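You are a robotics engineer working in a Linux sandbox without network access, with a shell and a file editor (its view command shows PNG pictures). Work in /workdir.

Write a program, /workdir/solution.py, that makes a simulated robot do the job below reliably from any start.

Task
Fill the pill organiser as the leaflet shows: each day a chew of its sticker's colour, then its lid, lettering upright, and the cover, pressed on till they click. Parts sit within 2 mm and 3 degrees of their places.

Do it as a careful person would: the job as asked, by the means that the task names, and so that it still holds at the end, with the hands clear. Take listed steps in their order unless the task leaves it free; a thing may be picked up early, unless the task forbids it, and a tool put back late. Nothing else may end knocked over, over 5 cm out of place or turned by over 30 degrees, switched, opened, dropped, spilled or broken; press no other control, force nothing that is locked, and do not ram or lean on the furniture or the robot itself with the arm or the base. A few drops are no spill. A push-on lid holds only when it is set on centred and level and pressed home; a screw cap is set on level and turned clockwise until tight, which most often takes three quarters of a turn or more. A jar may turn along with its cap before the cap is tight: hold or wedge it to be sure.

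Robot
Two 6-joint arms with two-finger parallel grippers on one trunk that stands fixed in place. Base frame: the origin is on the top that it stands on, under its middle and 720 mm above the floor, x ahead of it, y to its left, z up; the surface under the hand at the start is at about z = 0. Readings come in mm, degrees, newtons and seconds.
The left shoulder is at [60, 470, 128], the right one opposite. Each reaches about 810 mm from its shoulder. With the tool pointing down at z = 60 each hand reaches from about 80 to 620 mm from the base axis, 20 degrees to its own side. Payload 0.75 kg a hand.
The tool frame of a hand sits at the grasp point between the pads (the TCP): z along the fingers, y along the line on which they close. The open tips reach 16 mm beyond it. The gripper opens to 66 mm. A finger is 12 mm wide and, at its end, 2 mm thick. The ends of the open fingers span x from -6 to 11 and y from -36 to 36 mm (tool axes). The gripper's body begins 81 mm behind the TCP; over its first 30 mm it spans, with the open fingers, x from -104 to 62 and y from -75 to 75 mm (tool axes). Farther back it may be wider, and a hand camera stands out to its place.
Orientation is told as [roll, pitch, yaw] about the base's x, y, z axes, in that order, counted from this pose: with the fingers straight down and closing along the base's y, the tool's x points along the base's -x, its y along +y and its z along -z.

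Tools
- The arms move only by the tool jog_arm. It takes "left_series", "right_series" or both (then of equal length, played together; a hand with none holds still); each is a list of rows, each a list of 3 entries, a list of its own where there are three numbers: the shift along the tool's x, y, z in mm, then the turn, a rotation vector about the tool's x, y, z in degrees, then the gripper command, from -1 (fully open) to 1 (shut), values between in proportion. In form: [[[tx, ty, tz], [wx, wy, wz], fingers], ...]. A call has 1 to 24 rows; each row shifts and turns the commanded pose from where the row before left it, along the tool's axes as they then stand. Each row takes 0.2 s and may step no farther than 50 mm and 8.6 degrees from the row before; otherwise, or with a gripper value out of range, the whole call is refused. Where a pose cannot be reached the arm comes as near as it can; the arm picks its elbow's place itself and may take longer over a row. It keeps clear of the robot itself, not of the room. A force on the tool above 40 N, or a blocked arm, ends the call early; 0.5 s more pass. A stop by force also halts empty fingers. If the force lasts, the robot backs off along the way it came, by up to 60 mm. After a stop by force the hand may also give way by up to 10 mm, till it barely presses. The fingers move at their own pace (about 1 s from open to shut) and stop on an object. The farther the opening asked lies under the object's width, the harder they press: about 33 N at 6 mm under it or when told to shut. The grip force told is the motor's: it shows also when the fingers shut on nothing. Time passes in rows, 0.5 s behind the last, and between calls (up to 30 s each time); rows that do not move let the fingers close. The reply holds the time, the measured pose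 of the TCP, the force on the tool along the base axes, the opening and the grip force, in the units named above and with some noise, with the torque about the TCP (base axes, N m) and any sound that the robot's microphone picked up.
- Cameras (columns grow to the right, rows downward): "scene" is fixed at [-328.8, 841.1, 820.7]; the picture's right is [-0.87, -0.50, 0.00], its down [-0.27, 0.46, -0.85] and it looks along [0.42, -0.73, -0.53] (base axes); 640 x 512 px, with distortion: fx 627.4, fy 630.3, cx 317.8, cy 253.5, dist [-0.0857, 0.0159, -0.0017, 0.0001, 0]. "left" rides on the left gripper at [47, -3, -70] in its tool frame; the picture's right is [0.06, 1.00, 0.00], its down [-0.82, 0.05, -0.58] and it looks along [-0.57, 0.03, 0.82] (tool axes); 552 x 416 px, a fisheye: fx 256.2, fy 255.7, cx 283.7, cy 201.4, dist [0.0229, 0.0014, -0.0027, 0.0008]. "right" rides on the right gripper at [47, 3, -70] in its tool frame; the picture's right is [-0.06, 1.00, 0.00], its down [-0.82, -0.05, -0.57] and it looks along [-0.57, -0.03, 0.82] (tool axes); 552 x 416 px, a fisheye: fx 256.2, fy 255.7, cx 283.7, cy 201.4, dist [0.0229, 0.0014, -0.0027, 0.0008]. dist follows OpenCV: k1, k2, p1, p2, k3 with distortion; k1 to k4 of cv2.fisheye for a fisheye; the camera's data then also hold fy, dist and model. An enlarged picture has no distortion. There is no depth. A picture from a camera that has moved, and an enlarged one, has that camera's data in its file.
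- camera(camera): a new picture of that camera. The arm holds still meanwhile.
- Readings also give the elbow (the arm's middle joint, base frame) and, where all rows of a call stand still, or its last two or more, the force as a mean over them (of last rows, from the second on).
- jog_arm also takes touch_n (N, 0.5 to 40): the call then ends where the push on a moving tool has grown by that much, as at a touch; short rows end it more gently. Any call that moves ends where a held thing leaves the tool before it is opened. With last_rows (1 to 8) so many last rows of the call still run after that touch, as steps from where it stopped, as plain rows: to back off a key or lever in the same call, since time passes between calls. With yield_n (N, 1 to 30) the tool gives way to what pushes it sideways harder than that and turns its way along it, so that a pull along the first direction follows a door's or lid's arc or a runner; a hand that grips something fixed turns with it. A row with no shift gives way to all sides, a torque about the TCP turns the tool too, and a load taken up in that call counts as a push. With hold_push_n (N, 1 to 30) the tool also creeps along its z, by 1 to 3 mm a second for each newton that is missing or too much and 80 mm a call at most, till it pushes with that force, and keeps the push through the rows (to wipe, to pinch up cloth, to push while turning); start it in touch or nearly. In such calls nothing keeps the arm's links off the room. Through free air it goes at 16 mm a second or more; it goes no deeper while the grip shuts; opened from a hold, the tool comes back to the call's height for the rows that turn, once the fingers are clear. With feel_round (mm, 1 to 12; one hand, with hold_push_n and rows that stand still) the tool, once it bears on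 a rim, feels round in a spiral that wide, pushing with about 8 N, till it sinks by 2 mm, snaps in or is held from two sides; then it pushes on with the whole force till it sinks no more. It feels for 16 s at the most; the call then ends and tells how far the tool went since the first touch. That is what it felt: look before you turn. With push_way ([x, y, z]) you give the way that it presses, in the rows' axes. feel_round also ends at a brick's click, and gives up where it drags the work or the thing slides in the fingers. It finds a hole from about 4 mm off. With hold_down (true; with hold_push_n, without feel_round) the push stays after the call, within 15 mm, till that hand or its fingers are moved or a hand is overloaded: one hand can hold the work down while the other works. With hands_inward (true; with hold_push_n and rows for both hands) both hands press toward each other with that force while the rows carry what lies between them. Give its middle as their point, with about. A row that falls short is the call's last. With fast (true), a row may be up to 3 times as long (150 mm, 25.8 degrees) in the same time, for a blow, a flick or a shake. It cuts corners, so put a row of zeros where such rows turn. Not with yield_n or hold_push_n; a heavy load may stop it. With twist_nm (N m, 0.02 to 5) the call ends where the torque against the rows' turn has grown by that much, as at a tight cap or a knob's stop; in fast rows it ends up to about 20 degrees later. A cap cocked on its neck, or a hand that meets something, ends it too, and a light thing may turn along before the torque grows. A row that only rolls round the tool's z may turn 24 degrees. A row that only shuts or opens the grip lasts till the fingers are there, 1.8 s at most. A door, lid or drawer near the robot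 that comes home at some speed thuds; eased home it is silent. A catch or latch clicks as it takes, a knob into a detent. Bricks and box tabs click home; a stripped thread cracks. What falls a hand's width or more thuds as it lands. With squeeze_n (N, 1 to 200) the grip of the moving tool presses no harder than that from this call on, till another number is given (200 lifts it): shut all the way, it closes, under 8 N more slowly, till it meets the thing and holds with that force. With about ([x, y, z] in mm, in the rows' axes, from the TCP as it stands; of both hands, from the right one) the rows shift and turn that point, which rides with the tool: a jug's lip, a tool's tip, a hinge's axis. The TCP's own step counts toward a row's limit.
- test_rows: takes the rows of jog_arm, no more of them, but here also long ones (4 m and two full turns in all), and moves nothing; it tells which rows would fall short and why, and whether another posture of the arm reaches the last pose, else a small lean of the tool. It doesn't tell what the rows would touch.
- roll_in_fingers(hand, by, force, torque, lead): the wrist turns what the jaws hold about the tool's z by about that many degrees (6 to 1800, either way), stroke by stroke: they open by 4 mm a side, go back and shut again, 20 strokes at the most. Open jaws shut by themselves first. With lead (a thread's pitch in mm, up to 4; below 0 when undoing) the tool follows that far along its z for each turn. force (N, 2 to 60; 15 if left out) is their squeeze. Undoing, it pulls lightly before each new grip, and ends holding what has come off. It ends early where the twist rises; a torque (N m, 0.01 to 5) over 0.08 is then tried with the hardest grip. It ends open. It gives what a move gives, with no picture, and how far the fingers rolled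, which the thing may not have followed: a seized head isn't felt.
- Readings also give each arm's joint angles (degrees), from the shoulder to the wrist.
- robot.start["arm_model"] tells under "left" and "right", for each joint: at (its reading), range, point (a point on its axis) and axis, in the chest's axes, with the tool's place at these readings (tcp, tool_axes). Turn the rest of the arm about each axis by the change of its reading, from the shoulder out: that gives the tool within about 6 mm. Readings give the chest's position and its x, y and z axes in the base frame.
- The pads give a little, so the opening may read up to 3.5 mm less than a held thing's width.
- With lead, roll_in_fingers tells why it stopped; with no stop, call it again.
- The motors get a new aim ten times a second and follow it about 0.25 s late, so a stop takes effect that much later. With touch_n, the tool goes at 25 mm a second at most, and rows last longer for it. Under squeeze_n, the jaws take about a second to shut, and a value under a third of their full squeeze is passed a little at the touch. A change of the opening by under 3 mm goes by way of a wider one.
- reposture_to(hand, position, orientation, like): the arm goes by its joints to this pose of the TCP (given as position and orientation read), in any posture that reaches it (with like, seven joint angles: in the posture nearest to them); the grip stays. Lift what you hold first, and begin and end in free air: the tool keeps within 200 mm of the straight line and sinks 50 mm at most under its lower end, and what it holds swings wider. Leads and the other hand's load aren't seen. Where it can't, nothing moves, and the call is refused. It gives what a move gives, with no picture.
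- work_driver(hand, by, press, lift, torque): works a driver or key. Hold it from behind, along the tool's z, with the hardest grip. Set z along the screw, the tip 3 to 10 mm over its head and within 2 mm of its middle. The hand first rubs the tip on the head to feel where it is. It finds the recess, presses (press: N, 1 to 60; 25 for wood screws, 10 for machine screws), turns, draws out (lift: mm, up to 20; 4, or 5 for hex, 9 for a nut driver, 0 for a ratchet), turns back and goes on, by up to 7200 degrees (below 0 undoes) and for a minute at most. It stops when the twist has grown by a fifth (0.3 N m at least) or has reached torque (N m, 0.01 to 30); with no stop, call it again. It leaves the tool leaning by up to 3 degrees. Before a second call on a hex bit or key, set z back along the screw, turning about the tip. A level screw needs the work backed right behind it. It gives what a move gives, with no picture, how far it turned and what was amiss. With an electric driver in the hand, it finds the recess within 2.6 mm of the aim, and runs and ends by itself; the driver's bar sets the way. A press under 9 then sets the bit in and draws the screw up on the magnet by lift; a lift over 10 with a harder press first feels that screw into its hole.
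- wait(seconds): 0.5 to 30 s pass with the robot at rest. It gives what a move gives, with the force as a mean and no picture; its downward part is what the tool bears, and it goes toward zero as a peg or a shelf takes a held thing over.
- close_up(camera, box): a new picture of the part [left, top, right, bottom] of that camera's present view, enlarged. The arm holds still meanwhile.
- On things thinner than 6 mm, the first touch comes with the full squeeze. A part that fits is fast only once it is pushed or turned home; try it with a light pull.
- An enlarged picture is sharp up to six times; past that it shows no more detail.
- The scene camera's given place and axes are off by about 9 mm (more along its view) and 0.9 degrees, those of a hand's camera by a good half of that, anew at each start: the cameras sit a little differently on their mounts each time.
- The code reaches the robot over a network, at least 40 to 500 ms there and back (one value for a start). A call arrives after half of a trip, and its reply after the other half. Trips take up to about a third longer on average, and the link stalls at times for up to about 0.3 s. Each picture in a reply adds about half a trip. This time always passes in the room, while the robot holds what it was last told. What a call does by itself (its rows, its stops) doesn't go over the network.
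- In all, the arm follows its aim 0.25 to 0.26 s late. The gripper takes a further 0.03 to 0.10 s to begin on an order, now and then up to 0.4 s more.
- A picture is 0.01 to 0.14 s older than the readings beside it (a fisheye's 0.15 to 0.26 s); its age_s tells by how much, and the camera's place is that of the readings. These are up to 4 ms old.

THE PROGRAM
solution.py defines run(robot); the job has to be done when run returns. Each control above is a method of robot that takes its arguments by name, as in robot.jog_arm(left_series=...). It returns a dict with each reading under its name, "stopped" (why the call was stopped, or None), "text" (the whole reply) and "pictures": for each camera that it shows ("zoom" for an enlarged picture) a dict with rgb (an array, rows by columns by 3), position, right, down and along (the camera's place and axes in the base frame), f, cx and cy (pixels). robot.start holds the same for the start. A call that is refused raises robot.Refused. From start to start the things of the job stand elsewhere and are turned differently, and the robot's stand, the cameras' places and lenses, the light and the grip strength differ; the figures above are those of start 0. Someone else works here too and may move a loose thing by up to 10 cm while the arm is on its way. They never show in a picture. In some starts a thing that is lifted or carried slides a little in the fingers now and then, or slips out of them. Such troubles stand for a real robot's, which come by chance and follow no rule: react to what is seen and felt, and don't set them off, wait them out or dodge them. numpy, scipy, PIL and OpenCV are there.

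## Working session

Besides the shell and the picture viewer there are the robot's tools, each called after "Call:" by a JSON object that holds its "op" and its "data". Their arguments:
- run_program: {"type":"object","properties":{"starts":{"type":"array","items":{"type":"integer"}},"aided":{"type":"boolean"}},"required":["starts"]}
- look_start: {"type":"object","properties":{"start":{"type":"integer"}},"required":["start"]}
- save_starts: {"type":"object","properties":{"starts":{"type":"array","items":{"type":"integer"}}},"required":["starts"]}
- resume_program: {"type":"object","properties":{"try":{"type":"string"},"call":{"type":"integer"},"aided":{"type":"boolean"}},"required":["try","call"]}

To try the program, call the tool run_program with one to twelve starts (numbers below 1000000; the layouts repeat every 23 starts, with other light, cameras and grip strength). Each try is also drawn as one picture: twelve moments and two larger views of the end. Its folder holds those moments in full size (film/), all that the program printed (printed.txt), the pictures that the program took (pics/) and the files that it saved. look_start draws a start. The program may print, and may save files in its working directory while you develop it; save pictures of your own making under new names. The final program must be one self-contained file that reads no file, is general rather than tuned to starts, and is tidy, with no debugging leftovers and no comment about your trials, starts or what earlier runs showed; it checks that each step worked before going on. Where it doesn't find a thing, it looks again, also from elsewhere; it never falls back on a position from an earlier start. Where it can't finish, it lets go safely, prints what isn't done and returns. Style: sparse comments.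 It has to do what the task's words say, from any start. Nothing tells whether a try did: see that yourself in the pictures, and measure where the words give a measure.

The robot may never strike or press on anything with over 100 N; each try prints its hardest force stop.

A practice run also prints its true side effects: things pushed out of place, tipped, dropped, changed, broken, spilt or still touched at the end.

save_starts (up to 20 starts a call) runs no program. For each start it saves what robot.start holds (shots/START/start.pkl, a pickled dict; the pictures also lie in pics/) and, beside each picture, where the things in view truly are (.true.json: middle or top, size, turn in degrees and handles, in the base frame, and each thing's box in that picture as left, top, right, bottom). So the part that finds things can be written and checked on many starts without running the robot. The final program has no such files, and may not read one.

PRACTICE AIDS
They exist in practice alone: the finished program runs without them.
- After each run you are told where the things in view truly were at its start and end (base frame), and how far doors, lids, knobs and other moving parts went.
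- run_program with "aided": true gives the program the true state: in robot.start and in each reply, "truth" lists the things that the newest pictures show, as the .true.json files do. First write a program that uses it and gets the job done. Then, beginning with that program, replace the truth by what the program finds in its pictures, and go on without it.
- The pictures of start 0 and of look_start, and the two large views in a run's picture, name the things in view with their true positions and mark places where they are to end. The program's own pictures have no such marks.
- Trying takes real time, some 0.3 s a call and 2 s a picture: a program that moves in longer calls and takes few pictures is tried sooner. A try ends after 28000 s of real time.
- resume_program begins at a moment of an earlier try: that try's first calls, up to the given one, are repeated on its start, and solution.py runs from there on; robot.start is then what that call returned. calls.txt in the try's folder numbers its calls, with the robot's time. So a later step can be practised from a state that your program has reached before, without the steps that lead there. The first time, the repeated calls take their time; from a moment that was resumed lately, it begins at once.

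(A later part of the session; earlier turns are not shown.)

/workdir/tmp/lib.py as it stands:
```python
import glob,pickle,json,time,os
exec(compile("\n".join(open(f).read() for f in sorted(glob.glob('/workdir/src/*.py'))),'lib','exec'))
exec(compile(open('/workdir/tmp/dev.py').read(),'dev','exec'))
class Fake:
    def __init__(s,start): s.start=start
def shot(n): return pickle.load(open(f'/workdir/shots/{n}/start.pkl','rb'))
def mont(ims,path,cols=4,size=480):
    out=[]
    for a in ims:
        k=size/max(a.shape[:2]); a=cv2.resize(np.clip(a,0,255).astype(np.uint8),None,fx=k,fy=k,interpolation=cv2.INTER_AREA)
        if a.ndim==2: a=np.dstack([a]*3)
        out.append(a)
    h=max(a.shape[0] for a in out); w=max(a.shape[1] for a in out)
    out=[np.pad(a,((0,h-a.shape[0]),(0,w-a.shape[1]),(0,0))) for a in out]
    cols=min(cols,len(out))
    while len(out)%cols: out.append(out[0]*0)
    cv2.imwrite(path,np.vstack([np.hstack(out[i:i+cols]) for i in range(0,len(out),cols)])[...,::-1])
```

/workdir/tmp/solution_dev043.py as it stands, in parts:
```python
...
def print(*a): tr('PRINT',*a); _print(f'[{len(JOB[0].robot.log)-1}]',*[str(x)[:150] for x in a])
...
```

View /workdir/tmp/m.png

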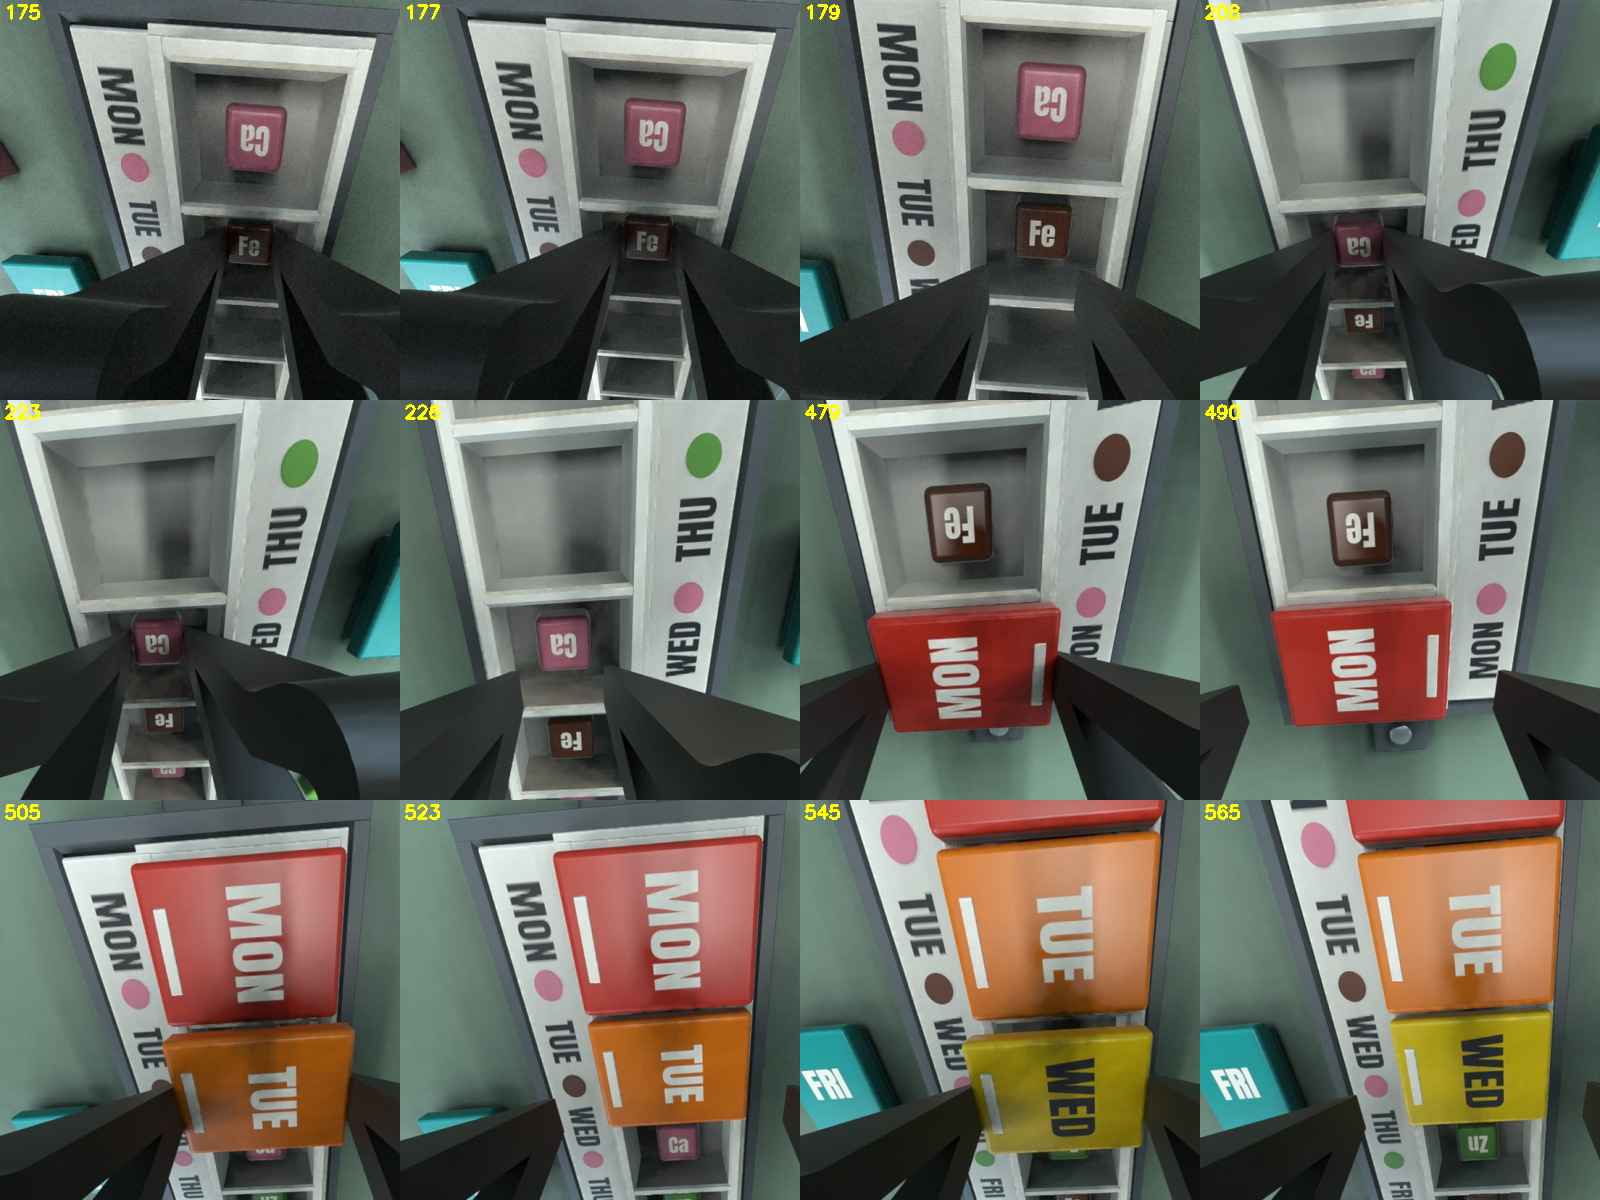

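```bash
cd /workdir; for f in t100 t101 t103 t104 t105 t106; do echo "== $f"; head -c 1500 tmp/$f.py; echo; done; cat runs/065_start135/pics/479_zoom.json
```

```text
== t100
exec(open('/workdir/tmp/lib.py').read())
out=pickle.load(open('tmp/self.pkl','rb'))
for run,i,j,n,bad,short,T,sh,q in out:
    if run=='058_start119' and i in(369,370,371,372,375) and j>n-8 or run in('049_start96',) and 402<i<406 and j>n-8 or run=='045_start73' and 388<i<391 and j>n-6:
        r=lambda p:np.linalg.norm((apply(T,p)-sh)[...,:2],axis=-1)
        print(run[4:],i,j,n,'BAD' if bad else '   ',short,'z',int(T[2,3]),'r',int(r((0,0,0))),'r70',int(r((0,0,-70))),'r200',int(r((0,0,-200))),'body',int(r(BODY).min()),None if q is None else np.degrees(q).round())

== t101
# offsets of one day's chew in the saved pictures of a clean run
exec(open('/workdir/tmp/lib.py').read())
import sys
run,ox,oy,day,first=sys.argv[1],*map(float,sys.argv[2:4]),*map(int,sys.argv[4:6])
O=flat(ox,oy); ims=[]; bias={}
for f in sorted(glob.glob(f'runs/{run}/pics/*.json')):
    n=int(os.path.basename(f)[:3])
    if n<first or 'scene' in f: continue
    p=json.load(open(f)); p['rgb']=cv2.imread(f[:-4]+'png')[...,::-1]; e=Eye(p)
    seat=O@flat(CELL_X,cell_y(day),FLOOR); c=apply(seat,(0,0,14)); d=e.place[:3,3]-c
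    if np.linalg.norm(d)>260 or d[2]<0.7*np.linalg.norm(d) or not e.shows(apply(inv(e.place),c[None]),10)[0]: continue
    g=inv(e.place)@O; piv=apply(inv(O),c)
    fits=[Fit(e,organiser_edges,g@pose((dx,dy,0)),spread(8,3),9,piv) for dx in(-12,0,12) for dy in(-10,0,10)]
    fit=max(fits,key=lambda f:f.score)
    if fit.count<120: continue
    fit=Fit(e,organiser_edges,fit.pose,spread(3,2),3,piv)
    e.place=O@inv(fit.pose)
    rgb,_=e.colours(apply(seat,plan_grid((0,0),16,0.16,13.5))[::-1,::-1])
    rgb=np.ascontiguousarray((rgb*200/np.percentile(rgb,97)).clip(0,255).astype(np.uint8))
    cv2.rectangle(rgb,(100-56,100-56),(100+56,100+56),(0,0,255),1)
    cv2.putText(rgb,f'{n} {fit.share:.2f} {d[0]:.0f},{d[1]:.0f}',(2,12),0,0.45,(255,255,0),1); ims.append(rgb)
print(len(ims)); mont(ims[:12]+ims[12:][-28:],'tmp/a.png',8,170)

== t103
# offsets of all visible chews in the saved pictures of a clean run
exec(open('/workdir/tmp/lib.py').read())
import sys
run,ox,oy,first=sys.argv[1],*map(float,sys.argv[2:4]),int(sys.argv[4])
O=flat(ox,oy); ims=[]
for f in sorted(glob.glob(f'runs/{run}/pics/*zoom.json')):
    n=int(os.path.basename(f)[:3])
    if n<first: continue
    p=json.load(open(f)); p['rgb']=cv2.imread(f[:-4]+'png')[...,::-1]; e=Eye(p)
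    hit=e.place[:3,3]+e.place[:3,2]*(30-e.place[2,3])/e.place[2,2]-O[:3,3]
    if abs(hit[0]-12)>45 or abs(hit[1])>170: continue
    g=inv(e.place)@O; piv=np.r_[12,hit[1],30]
    fits=[Fit(e,strip_edges,g@pose((dx,dy,0)),spread(8,3),9,piv) for dx in(-14,-5,5,14) for dy in(-10,0,10)]
    fits=[Fit(e,organiser_edges,f.pose,spread(4,3),4,piv) for f in sorted(fits,key=lambda f:-f.score)[:4]]
    fit=max(fits,key=lambda f:f.count)
    fit=Fit(e,organiser_edges,fit.pose,spread(3,2),2,piv)
    e.place=O@inv(fit.pose)
    rgb,_=e.colours(apply(O,plan_grid((12,0),(20,126),0.2,22.5))[::-1,::-1])
    rgb=np.ascontiguousarray((rgb*200/np.percentile(rgb,97)).clip(0,255).astype(np.uint8))
    for d in range(7):
        c=630-int(cell_y(d)*5); cv2.rectangle(rgb,(c-45,55),(c+45,145),(0,0,255),1)
    cv2.putText(rgb,f'{n} {fit.share:.2f} {fit.count} {e.place[0,3]-ox-12:.0f},{e.place[1,3]-oy:.0f}',(2,42),0,0.6,(255,255,0),2); ims.append(rgb[25:175])
print(len(ims)); cv2.imwrite('tmp/a.png',np.vstack(ims[:1]+ims[1:][-9:])[...,::-1])

== t104
src=open('/workdir/tmp/rp3.py').read()
head,tail=src.split('R=Replay(')
exec(head)
if sys.argv[1][:3]=='056': detail=lambda a:a
REC=[]; LAST={}
def outline_of(job,eye,organiser,part,seat):
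    seen=inv(eye.place)@organiser; place=organiser@seat
    rgb,ok=eye.colours(apply(place,patch((-11,11),(-11,11),14,5)))
    if ok.mean()<0.9: return None
    bl=[eye.blockers,carried(seen,WALLS[:-1],0.3),*job.seated_lids(seen,2.5,None)]
    if job.held: bl.append(carried(inv(eye.place)@job.arm.hand@job.held.grip,job.held.kind.solid,2))
    n=len(TR)
    try: f=job.measure(eye,part,place,spread((2,2,0.05),(0.2,0.2,3)),3.5,np.vstack(bl))
    except Trouble: return None
    del TR[n:]
    off=inv(flat(*seat[:3,3]))@inv(organiser)@eye.place@f.pose
    return (*apply(off,CHEW.pivot)[:2],wrap(heading(off)/DEG,90),f.share,f.count,*(inv(organiser@flat(*seat[:3,3]))@eye.place)[:3,3])
def true_seat(seat): d=round(3-seat[1,3]/PITCH); return d,flat(CELL_X,cell_y(d),FLOOR,heading(seat))
_so=Job.sight_organiser
def so(s,eye,*a,**k):
    r=_so(s,eye,*a,**k); LAST['eye']=eye
    if r is not None and not eye.model:
        for p in s.table.seated:
            if p.kind is CHEW and (LID,p.day) in s.steps:
                d,seat=true_seat(p.seat); m=outline_of(s,eye,r,p,seat)
                if m: REC.append(('later',d,eye.n,sum(q.kind is LID for q in s.table.seated),m))
    return r
Job.sight_organiser=so
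_in=Job.inspect
def ins(s,part,seat):
    r=_in(s,part,seat)
    if part.kind is CHEW and s.tip_heigh
== t105
import pickle,glob,sys,numpy as np
rows=[]
for f in sorted(glob.glob('tmp/rec_*.pkl')):
    R=pickle.load(open(f,'rb')); print(f[8:-4])
    for d in range(7):
        own=[r for r in R if r[0]=='own' and r[1]==d][-1]
        lat=[r for r in R if r[0]=='later' and r[1]==d and r[2]>own[2] and r[4][3]>0.75 and np.hypot(*r[4][5:7])<0.3*r[4][7]]
        a=np.array([r[4][:3] for r in lat if r[3]==0]); b=[r for r in lat if r[3]>0]
        g=lambda v:' '.join(f'{x:5.2f}' for x in v)
        o=own[5]
        print(' ',d,own[3][:2],'prog',g(own[4]),'| outl',g(o[:4]) if o else '-'*23,f'cam {o[5]:4.0f}{o[6]:4.0f}' if o else '','| top',len(a),g(np.median(a,0)) if len(a) else '','| lids',*[f'{r[3]}:'+g(r[4][:3]) for r in b[-1:]])

== t106
exec(open('/workdir/tmp/lib.py').read())
import re,sys
L=pickle.load(open(f'runs/{sys.argv[1]}/log.pkl','rb')); arms={s:Arm(Fake(L[0][2]),s) for s in ('left','right')}; last=L[0][2]
for i,(n,k,r) in enumerate(L):
    if 'left_position' in r: last=r
    if n=='test_rows' and i in map(int,sys.argv[2:]):
        side='left' if 'left_series' in k else 'right'; a=arms[side]; a.read(last); T=a.chain(a.q)[0]
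        print(i,r['text'][:260])
        for j,row in enumerate(k[side+'_series']):
            T=T@step(np.r_[row[0],np.radians(row[1])]); q=a.posture(T,0)
            rr=lambda p:np.linalg.norm((apply(T,p)-a.shoulder)[...,:2],axis=-1)
            if j>len(k[side+'_series'])-16: print('  ',j+1,T[:2,3].round(),apply(T,(0,0,-200)).round(),'z',int(T[2,3]),'r',int(rr((0,0,0))),'r70',int(rr((0,0,-70))),'body',int(rr(BODY).min()),None if q is None else np.degrees(q).round(),np.round(np.linalg.norm(row[0])))

{"position": [326.1, -25.3, 125.7], "right": [-0.9985, 0.0468, 0.0264], "down": [0.0534, 0.809, 0.5854], "along": [0.006, 0.586, -0.8103], "f": 418.7, "cx": 243.8, "cy": 453.8, "age_s": 0.206}
```

```bash
cd /workdir; cat src/30_eye.py | sed -n 1,186p
```

```text
# ---------------------------------------------------------------- pictures

def sample(image, at):
    at = at.astype(np.float32)
    return cv2.remap(image, at[..., 0], at[..., 1], cv2.INTER_LINEAR, borderMode=cv2.BORDER_REPLICATE)


def detail(image):
    return image - cv2.GaussianBlur(image, (0, 0), 6)


class Eye:
    """A picture with its lens, the camera's place and the solids that block its view."""

    def __init__(self, picture):
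        self.rgb = cv2.GaussianBlur(picture["rgb"].astype(np.float32), (0, 0), 0.9)
        self.grey = self.rgb.mean(2)
        self.size = np.array(self.rgb.shape[1::-1])
        self.focal = np.array([picture["f"], picture.get("fy", picture["f"])])
        self.centre = np.array([picture["cx"], picture["cy"]]) - 0.5
        self.model, self.dist = picture.get("model"), picture.get("dist")
        self.place = pose(picture["position"], square_up([picture[k] for k in ("right", "down", "along")]))
        self.blockers = np.zeros((0, 6, 4))

    def project(self, X):
        k = self.dist
        if self.model == "fisheye":
            r = np.hypot(X[..., 0], X[..., 1]) + 1e-9
            t = np.arctan2(r, X[..., 2])
            t = t * (1 + k[0] * t ** 2 + k[1] * t ** 4 + k[2] * t ** 6 + k[3] * t ** 8)
            return X[..., :2] * (t / r)[..., None] * self.focal + self.centre
        a = X[..., :2] / np.maximum(X[..., 2:], 1e-3)
        if self.model:
            r2 = np.minimum((a ** 2).sum(-1, keepdims=True), 1.5)
            a = a * (1 + k[0] * r2 + k[1] * r2 ** 2)
        return a * self.focal + self.centre

    def shows(self, X, margin=4):
        at = self.project(X)
        inside = (at > margin).all(-1) & (at < self.size - 1 - margin).all(-1)
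        return inside & (X[..., 2] > 0.5 * np.linalg.norm(X, axis=-1))

    def colours(self, points):
        X = apply(inv(self.place), np.reshape(points, (-1, 3)))
        at = self.project(X)
        seen = self.shows(X)
        if self.model == "fisheye":
            seen &= np.hypot(*(at - self.centre).T) < 268
        seen[seen] = ~hidden(X[seen], np.zeros(3), self.blockers)
        shape = np.shape(points)[:-1]
        rgb = sample(self.rgb, at.reshape(-1, shape[-1], 2))
        return rgb.reshape(*shape, 3), seen.reshape(shape)

    def tint(self, colour, ground):
        """How far each pixel leans from the ground's hue toward the colour, whatever the shade."""
        ground = unit(np.asarray(ground, float))
        way = unit(colour - (colour @ ground) * ground)
        lean = self.rgb @ way / (np.linalg.norm(self.rgb, axis=2) + 12)
        return (150 * lean / (unit(colour) @ way) + 40).clip(0, 255).astype(np.float32)

    def haze(self, inside, outside):
        """The mix of colours that best tells the one set of samples from the other."""
        inside, outside = np.log(inside + 10), np.log(outside + 10)
        step_in = np.median(inside, 0) - np.median(outside, 0)
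        way = np.linalg.solve(np.cov(inside.T) + np.cov(outside.T) + 0.03 ** 2 * np.eye(3), step_in)
        level = (np.log(cv2.GaussianBlur(self.rgb, (0, 0), 0.8) + 10) - np.median(outside, 0)) @ way
        return (110 * level / (step_in @ way + 1e-9) + 60).clip(0, 255).astype(np.float32)


class Fit:
    """Moves a shape till its edges lie on those of a picture. Poses are in the camera's frame."""

    def __init__(self, eye, shape, guess, sigma, reach, pivot=(0, 0, 0), tint=None, blockers=None):
        self.eye, self.shape, self.pivot, self.tint = eye, shape, np.array(pivot, float), tint
        self.blockers = eye.blockers if blockers is None else blockers
        self.pose, self.info, self.share, self.count, self.score = guess, np.zeros((6, 6)), 0.0, 0, 0
        self.scale = eye.focal[0] / np.linalg.norm(apply(guess, pivot))
        prior, v, about = np.diag(1 / np.square(sigma)), np.zeros(6), pose(pivot)
        first = int(np.clip(reach * self.scale, 4, 60))
        for stage, span in enumerate([first] + [s for s in (16, 8) if s < 0.7 * first] + [5, 3, 3]):
            edges, seen, normal, weight, shift = self.search(span, stage == 0)
            if (weight > 0).sum() < 8:
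                return
            width = max(0.5, 0.15 * span)
            for k in range(6):
                miss, slope = self.misses(edges, seen, normal)
                odd = (miss - shift) / (2 * width) if k == 0 else miss / width
                w = weight / (1 + odd ** 2) ** 2
                self.info = (slope.T * w) @ slope
                v = v + np.linalg.solve(self.info + prior, slope.T @ (w * miss) - prior @ v)
                self.pose = guess @ about @ step(v) @ inv(about)
        self.edges, self.agree = edges, (weight > 0) & (np.abs(miss) < max(1.0, 0.25 * self.scale))
        self.count, self.share = int(self.agree.sum()), np.average(self.agree, weights=edges[:, 10])
        self.score = (self.agree - 0.4) @ edges[:, 10]

    def misses(self, edges, seen, normal):
        X = apply(self.pose, edges[:, :3])
        at = self.eye.project(X)
        pull = np.stack([((self.eye.project(X + 0.01 * axis) - at) * normal).sum(1) * 100
                         for axis in self.pose[:3, :3].T], 1)
        return ((seen - at) * normal).sum(1), np.c_[pull, np.cross(edges[:, :3] - self.pivot, pull)]

    def search(self, span, coarse):
        eye, R = self.eye, self.pose[:3, :3]
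        edges = self.shape(inv(self.pose)[:3, 3])
        X = apply(self.pose, edges[:, :3])
        keep = eye.shows(X) & ~hidden(X, np.zeros(3), self.blockers)
        edges, X = edges[keep], X[keep]
        if len(edges) < 8:
            return edges, None, None, np.zeros(0), None
        at = eye.project(X)
        along = unit(eye.project(X + 0.1 * edges[:, 3:6] @ R.T) - at)
        normal = along[:, ::-1] * [1, -1]
        normal *= np.sign(((eye.project(X + 0.1 * edges[:, 6:9] @ R.T) - at) * normal).sum(1) + 1e-12)[:, None]
        offsets = np.arange(-span - 1, span + 1.1, 0.5)
        across, tinted = at[:, None] + offsets[:, None] * normal[:, None], edges[:, 11] == TINT

        def profile(image):
            return np.mean([sample(image, across + a * along[:, None]) for a in (-1.5, 0, 1.5)], 0)

        level = np.where(tinted[:, None], profile(self.tint), profile(eye.grey)) if tinted.any() else profile(eye.grey)
        rise = (level[:, 3:-1] - level[:, 1:-3]) * edges[:, 9:10]
        contrast = 4 * rise / (level[:, 4:] + level[:, :-4] + 20)
        if span <= 3 and tinted.any():
            # The tint tells which edge it is, but the step in plain colour tells better where it lies.
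            rgb = profile(eye.rgb)[tinted]
            rise[tinted] = change = np.linalg.norm(rgb[:, 3:-1] - rgb[:, 1:-3], axis=2)
            contrast[tinted] = contrast[tinted].max(1, keepdims=True) * change / (change.max(1, keepdims=True) + 1e-6)
        score, offsets, rows = np.sqrt(contrast.clip(0, 0.4)), offsets[2:-2], np.arange(len(edges))
        shift, width = np.zeros(len(edges)), 0.7 * span
        if coarse:
            grid = np.stack(np.meshgrid(*[np.linspace(-span, span, min(2 * span + 1, 49))] * 2), -1).reshape(-1, 2)
            grid = grid[np.hypot(*grid.T) <= span]
            column = np.rint(2 * (grid @ normal.T + span)).astype(int).clip(0, len(offsets) - 1)
            votes = ndimage.gaussian_filter1d(score, 1.5 + 0.1 * span, axis=1)[rows, column] @ edges[:, 10]
            shift, width = normal @ grid[votes.argmax()], 2.5 + 0.15 * span
        peak = (rise[:, 1:-1] >= rise[:, :-2]) & (rise[:, 1:-1] > rise[:, 2:]) & (contrast[:, 1:-1] > 0.03)
        merit = peak * score[:, 1:-1] * np.exp(-0.5 * ((offsets[1:-1] - shift[:, None]) / width) ** 2)
        best = merit.argmax(1) + 1
        a, b, c = (rise[rows, best + k] for k in (-1, 0, 1))
        found = offsets[best] + (0.25 * (a - c) / np.minimum(a - 2 * b + c, -1e-6)).clip(-0.5, 0.5)
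        weight = (merit.max(1) > 0.02) * edges[:, 10] * (contrast[rows, best] / 0.15).clip(0, 1)
        return edges, at + found[:, None] * normal, normal, weight, shift


class Lettering:
    """The print on a part's top, kept from a clear view to find the part again where its outline is hidden."""

    def __init__(self, eye, kind, place):
        self.top, self.pitch, self.scale = kind.top, kind.half.min() / 36, 1.0
        self.grid = plan_grid((0, 0), np.round(0.68 * kind.half), self.pitch, kind.top)
        self.marks = self.read(eye, place, self.grid)
        # Light and blur differ between pictures, so any mix of these counts as the same print.
        x, y, marks = self.grid[..., 0], self.grid[..., 1], self.marks
        forms = [marks, cv2.GaussianBlur(marks, (0, 0), 1), cv2.GaussianBlur(marks, (0, 0), 2), marks ** 2]
        shades = [x ** 0, x, y, x * x, x * y, y * y]
        self.shades = np.linalg.qr(np.reshape(shades, (6, -1)).T)[0]
        self.forms = np.linalg.qr(np.reshape(shades + forms + [marks * x, marks * y], (12, -1)).T)[0]

    def read(self, eye, place, grid):
        return sample(eye.rgb, eye.project(apply(place, grid * (self.scale, self.scale, 1)))).min(2)

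    def match(self, eye, guess, sigma, reach):
        wide = plan_grid((0, 0), self.grid[-1, -1, :2] + reach, self.pitch, self.top)
        about, starts = pose((0, 0, self.top)), []
        for yaw in np.arange(-2, 3) * sigma[5]:
            turned = flat(0, 0, 0, yaw)
            seen = self.read(eye, guess @ turned, wide)
            likeness = cv2.matchTemplate(detail(seen), detail(self.marks), cv2.TM_CCOEFF_NORMED)
            shift = wide[np.unravel_index(likeness.argmax(), likeness.shape)] - self.grid[0, 0]
            starts.append((likeness.max(), unstep(turned @ pose(shift))))
        v, prior = max(starts, key=lambda start: start[0])[1], np.diag(1 / np.square(sigma))

        def unlike(v):
            found = self.read(eye, guess @ about @ step(v) @ inv(about), self.grid).ravel()
            found = unit(found - self.shades @ (found @ self.shades))
            return found - self.forms @ (found @ self.forms)

        for _ in range(8):
            miss = unlike(v)
            slope = np.stack([(unlike(v + d) - unlike(v - d)) / (2 * d.max()) for d in np.diag(spread(0.1, 0.6))], 1)
            weight = 150 / (miss @ miss + 0.005)
            v = v - np.linalg.solve(weight * slope.T @ slope + prior, weight * slope.T @ miss + prior @ v)
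        return guess @ about @ step(v) @ inv(about), 1 - miss @ miss
```

```bash
cd /workdir; (timeout 280 python3 tmp/t101.py 065_start135 318 -90 1 170; cp tmp/a.png tmp/a135.png) ; python3 - <<'EOF'
import re
for s in (135,141):
    L=[l.split() for l in open(f'/workdir/runs/065_start{s}/calls.txt')]
    prev=0; out=[]
    for l in L:
        n,t,name=int(l[0]),float(l[1]),l[3]
        if n>(405 if s==135 else 480): out.append(f"{n}{'' if name=='jog_arm' else name[0].upper() if name!='close_up' else 'Z'}:{t-prev:.1f}")
        prev=t
    print(s,' '.join(out)); print()
EOF
```

```text
18
135 406T:0.9 407Z:0.3 408:2.2 409Z:0.4 410:3.0 411:2.8 412C:0.3 413T:1.4 414:2.5 415C:0.3 416T:0.9 417Z:0.4 418:2.3 419Z:0.3 420:2.6 421:1.8 422:1.9 423:1.8 424:1.8 425:1.9 426:1.6 427:1.9 428:1.8 429:2.0 430:5.6 431:1.3 432Z:0.3 433:2.0 434:1.8 435:1.8 436:1.8 437:1.8 438:1.4 439:2.1 440:1.4 441:2.6 442:2.1 443Z:0.3 444T:1.4 445:4.0 446C:0.3 447T:0.9 448Z:0.3 449:2.2 450Z:0.4 451:2.1 452:1.6 453:1.8 454:1.6 455:5.6 456:2.2 457Z:0.3 458:2.0 459:1.9 460:1.8 461:1.8 462:1.8 463:1.9 464:1.8 465:1.8 466:1.8 467:1.8 468:1.9 469:1.4 470:2.1 471:1.4 472:2.6 473:1.9 474Z:0.3 475T:1.7 476:4.8 477C:0.3 478T:0.9 479Z:0.4 480:2.2 481Z:0.4 482:2.1 483:1.8 484:1.7 485:1.8 486:1.9 487:1.8 488:1.8 489:1.8 490:1.8 491:1.9 492:1.8 493:1.6 494:5.5 495Z:0.3 496:2.1 497:1.8 498:1.8 499:1.9 500:1.9 501:1.8 502:1.9 503:1.8 504:1.8 505:1.8 506:1.8 507:1.8 508:1.6 509:1.8 510:1.8 511:2.5 512:1.6 513:2.6 514:1.9 515Z:0.2 516T:1.3 517:5.8 518:2.4 519C:0.3 520T:1.0 521Z:0.2 522:2.4 523Z:0.4 524:2.0 525:1.6 526:1.8 527:1.4 528:3.4 529Z:0.4 530:2.1 531:1.8 532:1.5 533:2.3 534:1.4 535:2.6 536:1.7 537Z:0.3 538T:1.9 539:4.4 540C:0.3 541T:0.9 542Z:0.3 543:2.3 544Z:0.3 545:2.0 546:1.8 547:1.6 548:1.8 549:1.8 550:1.6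 551:5.3 552Z:0.3 553:2.1 554:1.8 555:1.4 556:3.3 557:1.9 558:2.6 559:1.6 560Z:0.4 561T:1.6 562:3.5 563C:0.3 564T:0.9 565Z:0.3 566:2.3 567Z:0.3 568:2.0 569:1.8 570:1.7 571:1.8 572:1.9 573:1.8 574:1.8 575:1.8 576:1.8 577:1.9 578:1.9 579:1.8 580:1.5 581:4.1 582Z:0.3 583:2.0 584:1.8 585:1.9 586:1.2 587:4.7 588:1.4 589:2.7 590:1.6 591Z:0.2 592:2.7 593Z:0.3 594Z:0.8 595T:4.6 596:5.8 597:3.4 598C:0.3 599T:0.9 600Z:0.3 601:2.3 602Z:0.3 603:2.1 604:1.7 605:1.8 606:1.6 607:5.7 608:3.1 609:1.8 610:1.8 611:1.8 612:2.0 613:1.4 614:2.9 615T:1.2 616:5.7 617:5.4 618C:0.4 619T:0.8 620Z:0.3 621:2.2 622Z:0.3 623:2.1 624:1.6 625:1.8 626:1.9 627:1.8 628:1.8 629:1.8 630:1.8 631:1.9 632:1.9 633:5.6 634:5.7 635:2.5 636Z:0.3 637:2.1 638:1.8 639:1.5 640:1.8 641:1.8 642:2.3 643:1.5 644:2.6 645:1.7 646Z:0.3 647T:1.2 648T:0.5 649:3.1 650C:0.3 651:10.4 652T:0.3 653C:0.3 654:2.3 655C:0.2 656:2.1 657:1.8 658:1.7 659:1.8 660:1.9 661:1.7 662C:0.3 663:3.6 664C:0.3 665:2.1 666C:0.4 667:2.1 668:1.9 669:1.8 670:4.2 671:9.5 672:1.5 673:2.6 674:1.8 675:2.8 676:4.5

141 481:1.7 482:1.4 483:1.5 484Z:0.1 485:2.6 486:3.6 487:1.6 488:1.5 489:1.2 490:2.6 491:5.9 492T:0.1 493:5.4 494C:0.0 495T:0.6 496Z:0.0 497:2.1 498Z:0.1 499:1.7 500:1.6 501:1.4 502:1.5 503:1.6 504Z:0.1 505:2.6 506:5.4 507:3.0 508Z:0.0 509:2.3 510Z:0.1 511:1.8 512:1.6 513:1.6 514Z:0.0 515:1.9 516:1.6 517Z:0.0 518:1.9 519Z:0.1 520:1.8 521Z:0.1 522:1.9 523:1.6 524:1.5 525:1.6 526:1.6 527:1.6 528:1.6 529:1.6 530Z:0.0 531:1.9 532:1.6 533:1.6 534:1.8 535:1.6 536:0.9 537Z:0.1 538:2.9 539Z:0.0 540T:1.0 541:3.4 542C:0.0 543T:0.6 544Z:0.0 545:1.9 546Z:0.1 547:1.7 548:1.6 549:1.6 550:1.5 551:1.6 552:1.6 553:1.6 554:1.6 555:1.6 556:1.3 557:1.6 558:1.6 559:5.4 560:4.6 561Z:0.1 562:1.6 563:1.6 564:1.6 565:1.6 566:1.6 567:1.6 568:1.5 569:1.6 570:1.6 571:1.6 572:1.7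 573:1.5 574:1.6 575:1.6 576:1.6 577:1.2 578:1.5 579:2.0 580:1.2 581:2.4 582:1.6 583Z:0.1 584T:1.0 585:4.8 586C:0.0 587T:0.6 588Z:0.1 589:1.9 590Z:0.1 591:1.6 592:1.4 593:1.6 594:1.6 595:1.6 596:1.5 597:1.6 598:1.6 599:1.6 600:1.6 601:1.5 602:1.6 603:5.4 604Z:0.1 605:1.7 606:1.6 607:1.6 608:1.2 609:2.0 610:2.4 611:1.6 612Z:0.1 613T:1.2 614:5.0 615C:0.1 616T:0.5 617Z:0.1 618:1.9 619Z:0.2 620:1.7 621:1.4 622:1.6 623:1.5 624:1.6 625:1.4 626:5.4 627:0.8 628Z:0.1 629:1.7 630:1.6 631:1.5 632:1.2 633:1.6 634:1.6 635:3.1 636:1.1 637:2.4 638:1.6 639Z:0.1 640T:0.9 641:3.8 642C:0.1 643T:1.1 644:1.3 645C:0.1 646T:0.6 647Z:0.0 648:2.0 649Z:0.0 650:1.7 651:1.4 652:1.6 653:1.6 654:1.6 655:1.5 656:1.6 657:1.6 658:1.6 659:1.6 660:1.6 661:1.5 662:1.6 663:5.4 664:0.8 665Z:0.1 666:1.7 667:1.5 668:1.6 669:1.6 670:1.2 671:1.9 672:1.1 673:2.4 674:1.4 675Z:0.1 676T:0.9 677:3.5 678C:0.1 679T:0.5 680Z:0.1 681:1.9 682Z:0.1 683:1.6 684:1.4 685:1.6 686:1.6 687:4.0 688Z:0.1 689:1.6 690:1.6 691:1.6 692:1.1 693:2.0 694:1.2 695:2.4 696:1.4 697Z:0.1 698T:0.8 699:3.0 700C:0.1 701T:0.6 702Z:0.1 703:1.8 704Z:0.1 705:1.7 706:1.6 707:1.6 708:1.4 709:1.5 710:1.6 711:3.4 712Z:0.1 713:1.7 714:1.5 715:1.6 716:1.2 717:1.9 718:1.2 719:2.4 720:1.4 721Z:0.1 722T:1.0 723:5.4 724C:0.0 725T:1.1 726:5.4 727:2.0 728C:0.0 729T:0.6 730Z:0.1 731:1.9 732Z:0.0 733:1.7 734:1.5 735:1.6 736:1.6 737:1.3 738:5.4 739:5.4 740:1.8 741Z:0.1 742:1.6 743:1.6 744:1.2 745:1.9 746:1.2 747:2.4 748:1.4 749Z:0.0 750T:0.9 751T:0.3 752:3.2 753C:0.0 754:12.7 755:2.4 756T:0.0 757C:0.1 758:1.9 759C:0.1 760:1.6 761:1.4 762:1.6 763:1.6 764:1.6 765:1.5 766:1.6 767:1.6 768:1.6 769:1.6 770:1.5 771:1.4 772:1.4 773C:0.1 774:3.0 775C:0.1 776:1.8 777C:0.1 778:1.8 779:1.6 780:1.6 781:1.6 782:3.8 783:5.6 784:2.0 785:2.4 786:1.6 787:2.6 788:4.2
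```

View /workdir/tmp/a135.png

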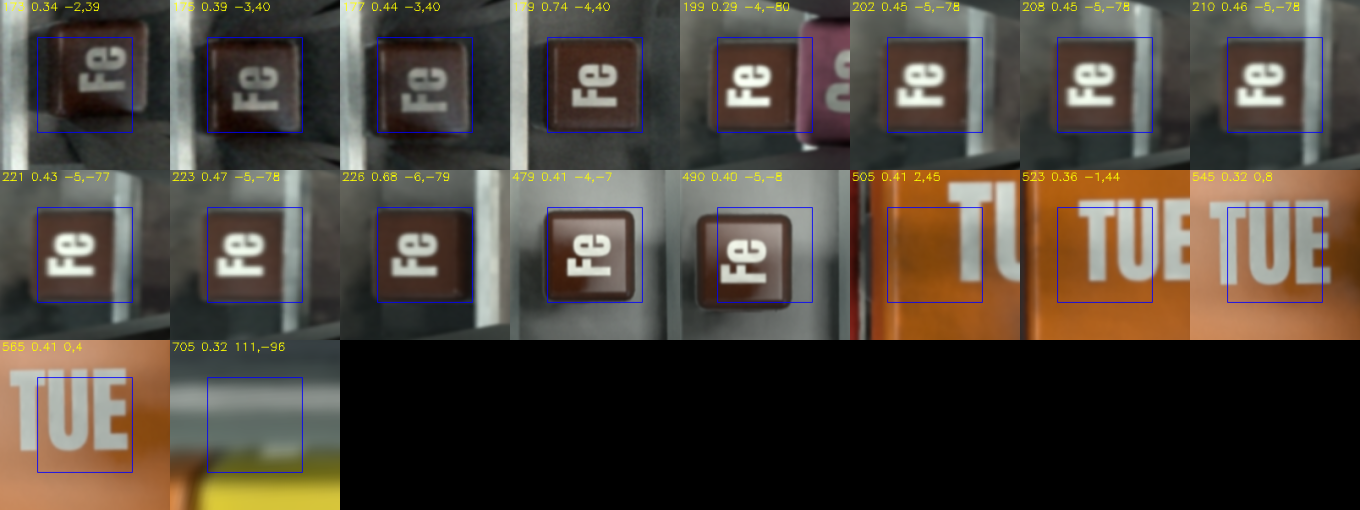

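```bash
cd /workdir; (timeout 280 python3 tmp/t101.py 065_start141 318 -90 0 60; cp tmp/a.png tmp/a141.png); ls runs/065_start141/pics/*.png | xargs -n1 basename | sed 's/_zoom.png//; s/.png//' | tr '\n' ' '
```

```text
30
000_left 000_right 000_scene 005_right 006 009_right 013_right 017_right 020_right 024_right 027_right 032_left 033 036_left 040_left 043_left 047_left 050_left 054_left 056 059 066 071 073 086 088 090 101 103 116 128 139 141 148 150 158 161 164 166 168 171_left 173 176 188 193 195 206 217 219 221 224_left 227 229 243 257 263 265 276 278 286 289 291 293 295 300_right 302 305 311 319 324 326 330 332 343 345 351 353 355 359_right 361 363 371 375 377 381 384 387 389 391 400 403 405 407 413_left 415 417 427 441 453 468_right 470 472 478 481 483 491 498 500 503 509 514 516 518 522_left 525 527 531 541_right 543 545 552 556 558 562 565 567 569 579 586 588 591_right 593 595 611 634 637_right 639 641 655 663 667_right 669 671 680 691 694_right 697_right 700 702 718 728 731_right 733 735 742 751 754_right 756 758 766 776 779_right 783_right 785 787 796 804 808_right 813_right 815_right 829_right 831_right 833_right 
```

View /workdir/tmp/a141.png

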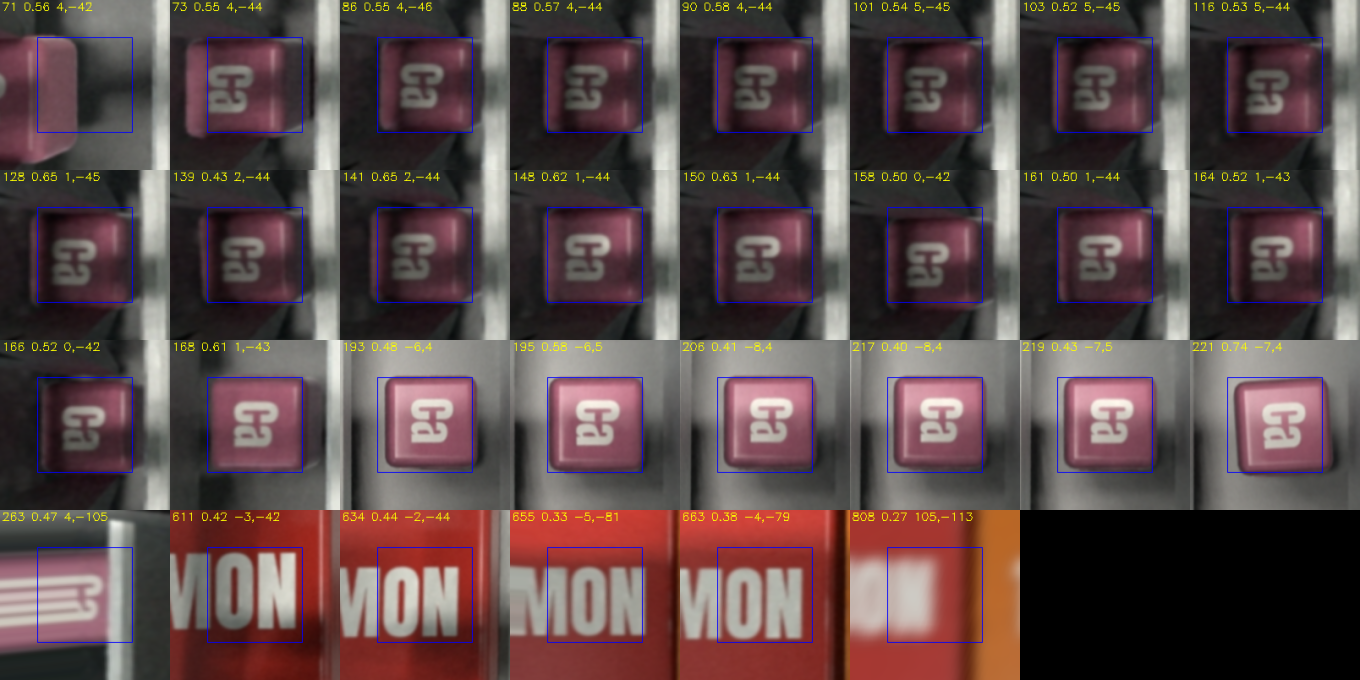

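```bash
cd /workdir; grep -n "def finger_solids" -A22 src/20_shapes.py; sed -n 1,120p src/57_plan.py; grep -n "^CHEW\b\|^CHEW =" -A6 src/20_shapes.py; sed -n 1,14p src/20_shapes.py
```

```text
105:def finger_solids(gap):
106-    y = gap / 2
107-    planes = np.array([(1, 0, 0.2, 12.4), (-1, 0, 0.358, 6.5), (0, 1, 0.444, y + 8.8),
108-                       (0, -1, -0.1, -y - 1.6), (0, 0, 1, 16), (0, 0, -1, 40)])
109-    planes /= np.linalg.norm(planes[:, :3], axis=1)[:, None]
110-    one = np.vstack([planes[None], block(-28, 29, y + 5, y + 26, -85, -34)])
111-    return np.vstack([one, one * [1, -1, 1, 1]])
112-
113-
114-TIERS = ((-47, 47, 139, 15), (-16, 40, 132, SHOULDER), (-12, 36, 128, RIM))
115-ORGANISER = np.vstack([block(x0, x1, -y, y, 0, top) for x0, x1, y, top in TIERS])
116-# The same with its cells hollow.
117-WALLS = np.vstack([block(*plan, 0, top) for x0, x1, y, top in TIERS
118-                   for plan in ((x0, -8, -y, y), (32, x1, -y, y), (x0, x1, 124, y), (x0, x1, -y, -124))]
119-                  + [block(-8, 32, y - 2, y + 2, 0, RIM) for y in cell_y(np.arange(6) + 0.5)]
120-                  + [block(-8, 32, -124, 124, 0, FLOOR)])
121-
122-
123-def hand_points(opening):
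124-    fingers = [(x, side * (opening / 2 + out), 16 - up) for side in (1, -1) for up in (0, 6, 11, 15, 28, 48)
125-               for x in (-0.8 - 0.358 * up, 4.2, 9.2 + 0.2 * up) for out in (0, 1.7 + 0.444 * up)]
126-    return np.vstack([fingers, BODY])
127-
# ---------------------------------------------------------------- planning

TILTS, STEEPEST = (0, 8, -8, 15, -15, 22, -22, 30, -30, 37, -37, 39), (-47, 39)
# Tilt, sideways lean and play between the fingers, for taking a fallen part.
TO_TURN = [(tilt, 0, 11) for tilt in STEEPEST]
IN_THE_OPEN = TO_TURN + [(tilt, 0, play) for tilt in (0, 15, -15, 30, -30) for play in (11, 5)]
IN_A_CELL = [(tilt, lean, 3.2) for tilt in (0, 12, -12) for lean in (0, 4, -4, 8, -8, 12, -12)]


class Hold:
    """An arm, and its hand's pose in a part's frame."""

    def __init__(self, arm, tips, width, play):
        self.arm, self.width, self.opening = arm, width, min(66, width + play)
        self.grasp = tips @ pose(axes=DOWN) @ pose(-TIP)
        self.points = apply(self.grasp, hand_points(self.opening))
        self.tilt, self.across = np.degrees(np.arcsin(-tips[2, 0].clip(-1, 1))), abs(tips[1, 1]) < 0.5
        self.slant = abs(self.tilt) / 25 + 6 * (abs(self.tilt) > 38)


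def plain_hold(arm, kind, yaw, tilt):
    """A hold for a standing part. On a lid the fingers stay above the plug, and a steep hold is off its middle."""
    across, shift, depth = yaw % 180 == 90, 0, kind.depth
    if kind is LID and abs(tilt) >= 30:
        shift = np.sign(tilt) * min(np.interp(abs(tilt), (29, 37, 39), (0, 8, 16)), kind.half[int(across)] - 7)
    elif kind is LID and not across:
        depth -= 5 * abs(np.sin(tilt * DEG))
    tips = flat(0, 0, kind.top - depth, yaw * DEG) @ pose((shift, 0, 0), turn((0, tilt * DEG, 0)))
    return Hold(arm, tips, kind.size[0 if across else 1], 13)


def odd_holds(arm, kind, place, styles):
    up = place[2, :3]
    for k, sign in itertools.product(range(3 if kind is CHEW else 2), (1, -1)):
        y = sign * np.eye(3)[k]
        if abs(y @ up) < 0.6:
            x = unit(np.cross(y, up))
            for tilt, lean, play in styles:
                axes = np.c_[x, y, np.cross(x, y)] @ turn((0, tilt * DEG, 0)) @ turn((lean * DEG, 0, 0))
                surface = np.min(kind.size / 2 / (np.abs(axes[:, 2]) + 1e-9))
                for back in {max(0, min(1.5, surface - 4)), max(0, surface - 3.6)}:
                    yield Hold(arm, pose(kind.middle + back * axes[:, 2], axes), kind.size[k], play)


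def laid(kind, grip):
    """How a hand with this grip can lay a part on the table, and how many quarter turns that is from upright."""
    for face in np.vstack([np.eye(3)[::-1], -np.eye(3)]):
        x, y, z = grip[:3, :3] @ face
        tilt = np.degrees(np.arctan2(x, -z))
        if abs(y) < 0.5 and STEEPEST[0] - 10 < tilt < STEEPEST[1] + 10:
            place = pose(axes=turn((0, np.clip(tilt, *STEEPEST) * DEG, 0)) @ DOWN) @ grip
            points = apply(place, vertices(kind.solid))
            return pose(-np.r_[points.mean(0)[:2], points[:, 2].min()]) @ place, 1 - face[2]


def outlook(x, y, z, yaw, pitch):
    return flat(x, y, z, yaw * DEG) @ pose(axes=turn((0, pitch * DEG, 0)) @ DOWN)


def strain(arm, hand):
    """How awkward a pose is for the arm, and how near it brings the elbow, the wrist or the hand to a wall."""
    q, above = arm.posture(hand), arm.posture(raised(hand, 15), 6 * DEG)
    if q is None or above is None:
        return np.inf
    elbow, roll, body = q[2] / DEG, abs(q[5]) / DEG, apply(hand, (0, 0, -70))[:2]
    cramp = max(0, 182 - np.linalg.norm(body - arm.shoulder[:2])) / 3 + max(0, 100 - np.linalg.norm(body)) / 10
    joints = np.abs(arm.chain(q)[2][:, 1])
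    cramp += max(0, joints[2] - abs(arm.shoulder[1]) - 30) ** 2 / 100
    cramp += max(0, max(joints[4] + 70, np.abs(apply(hand, BODY)[:, 1]).max()) + 25 - arm.wall) ** 2 / 25
    return max(0, 52 - elbow) ** 2 / 45 + max(0, elbow - 145) ** 2 / 30 + max(0, roll - 150) / 10 + cramp


class Planner:
    def __init__(self, arms, table):
        self.arms, self.table, self.shunned = arms, table, []
        self.holds = {kind: [plain_hold(arm, kind, yaw, tilt) for arm in arms for yaw in yaws for tilt in TILTS]
                      for kind, yaws in ((CHEW, [0]), (LID, [0, 90, 180, 270]), (COVER, [0, 180]))}

    def shun(self, arm, hand, cost):
        self.shunned.append((arm, inv(hand), cost))

    def cost(self, arm, hand):
        return strain(arm, hand) + sum(cost for other, back, cost in self.shunned
                                       if other is arm and np.abs(unstep(back @ hand) / spread(6, 4)).max() < 1)

    def takes(self, part):
        """For each hold, its cost and the best of the part's like poses."""
        found = [(hold, place, cost) for hold in self.holds[part.kind] for place in part.kind.alike(part.place)
                 if (cost := self.cost(hold.arm, place @ hold.grasp)) < np.inf]
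        risks = self.table.risk(np.array([apply(place, hold.points) for hold, place, _ in found]), part) if found else []
        ways = [(hold, (cost + risk + hold.slant, place)) for (hold, place, cost), risk in zip(found, risks)]
        return dict(sorted(ways, key=lambda way: -way[1][0]))

    def gives(self, kind, seat):
        """The same for the seat. A camera that stands out beyond the organiser's end sees little of it."""
        middle, ways = self.table.reckoning.organiser[:2, 3], []
        for hold in self.holds[kind]:
            if kind.lean[0] <= round(hold.tilt) <= kind.lean[1] and not hold.across:
                for place in kind.alike(seat)[::max(1, kind.turns // 2)]:
                    blind = np.linalg.norm(apply(place @ hold.grasp, (47, 0, -70))[:2] - middle) > 135
                    if (cost := self.cost(hold.arm, place @ hold.grasp)) < np.inf:
                        ways.append((hold, (cost + 1.5 * blind + hold.slant, place)))
        return dict(sorted(ways, key=lambda way: -way[1][0]))

    def plan(self, parts, seat):
        """The part, its hold, and its poses where it lies and where it goes: its seat or a resting place."""
        kind = parts[0].kind
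        gives, takes = self.gives(kind, seat), {part: self.takes(part) for part in parts}
        direct = [(cost + gives[hold][0] - part.place[1, 3] / 300, part, hold, place, gives[hold][1])
                  for part in parts for hold, (cost, place) in takes[part].items() if hold in gives]
        best = min(direct, key=lambda way: way[0], default=(np.inf,))
        easiest = min([(cost, k) for k, part in enumerate(parts) for cost, _ in takes[part].values()], default=None)
        if kind is not COVER and easiest and gives and best[0] > easiest[0] + min(cost for cost, _ in gives.values()) + 3.5:
            part = parts[easiest[1]]
            best = min(best, self.relay(part, takes[part], gives), key=lambda way: way[0])
        if best[0] == np.inf:
            raise Impasse(f"the {parts[0]} is out of reach")
        return best[1:]

    def rests(self, part):
194:CHEW = Kind("chew", (9, 9), CHEW_TOP, block(-9, 9, -9, 9, 0, CHEW_TOP), chew_edges, turns=4,
195-            hues={"pink": 340, "brown": 17, "green": 103},
196-            rest=FLOOR, depth=3.6, squeeze=5, lean=(0, 8))
197-LID = Kind("lid", (17, 24), LID_TOP,
198-           np.vstack([block(-17, 17, -24, 24, PLUG, LID_TOP), block(-15.6, 15.6, -19.6, 19.6, 0, PLUG)]),
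199-           lid_edges, turns=1, hues=dict(zip(DAYS, (2, 25, 51, 126, 181, 222, 273))),
200-           rest=RIM - PLUG, depth=6.8, squeeze=25, lean=(-15, 22))
# ---------------------------------------------------------------- shapes
# An edge point is a row of: place (3), tangent (3), outward normal (3), sign of the outward step
# in brightness, weight, channel. A solid is six planes (outward normal, distance).

BRIGHT, TINT = 0, 1
TIP = np.array([4.2, 0.0, 16.0])
BODY = np.array([*itertools.product((-104, -50, 10, 62), (-75, -25, 25, 75), (-81, -120)), (70, -20, -55), (70, 20, -55)])
CELL_X, PITCH, FLOOR, RIM, SHOULDER = 12.0, 36.0, 9.0, 35.0, 23.0
CHEW_TOP, PLUG, LID_TOP, COVER_TOP = 14.0, 6.0, 15.0, 25.0
BAR = (9.1, -20.7, -17.6, 15.4)


def cell_y(day):
    return (3 - day) * PITCH
```

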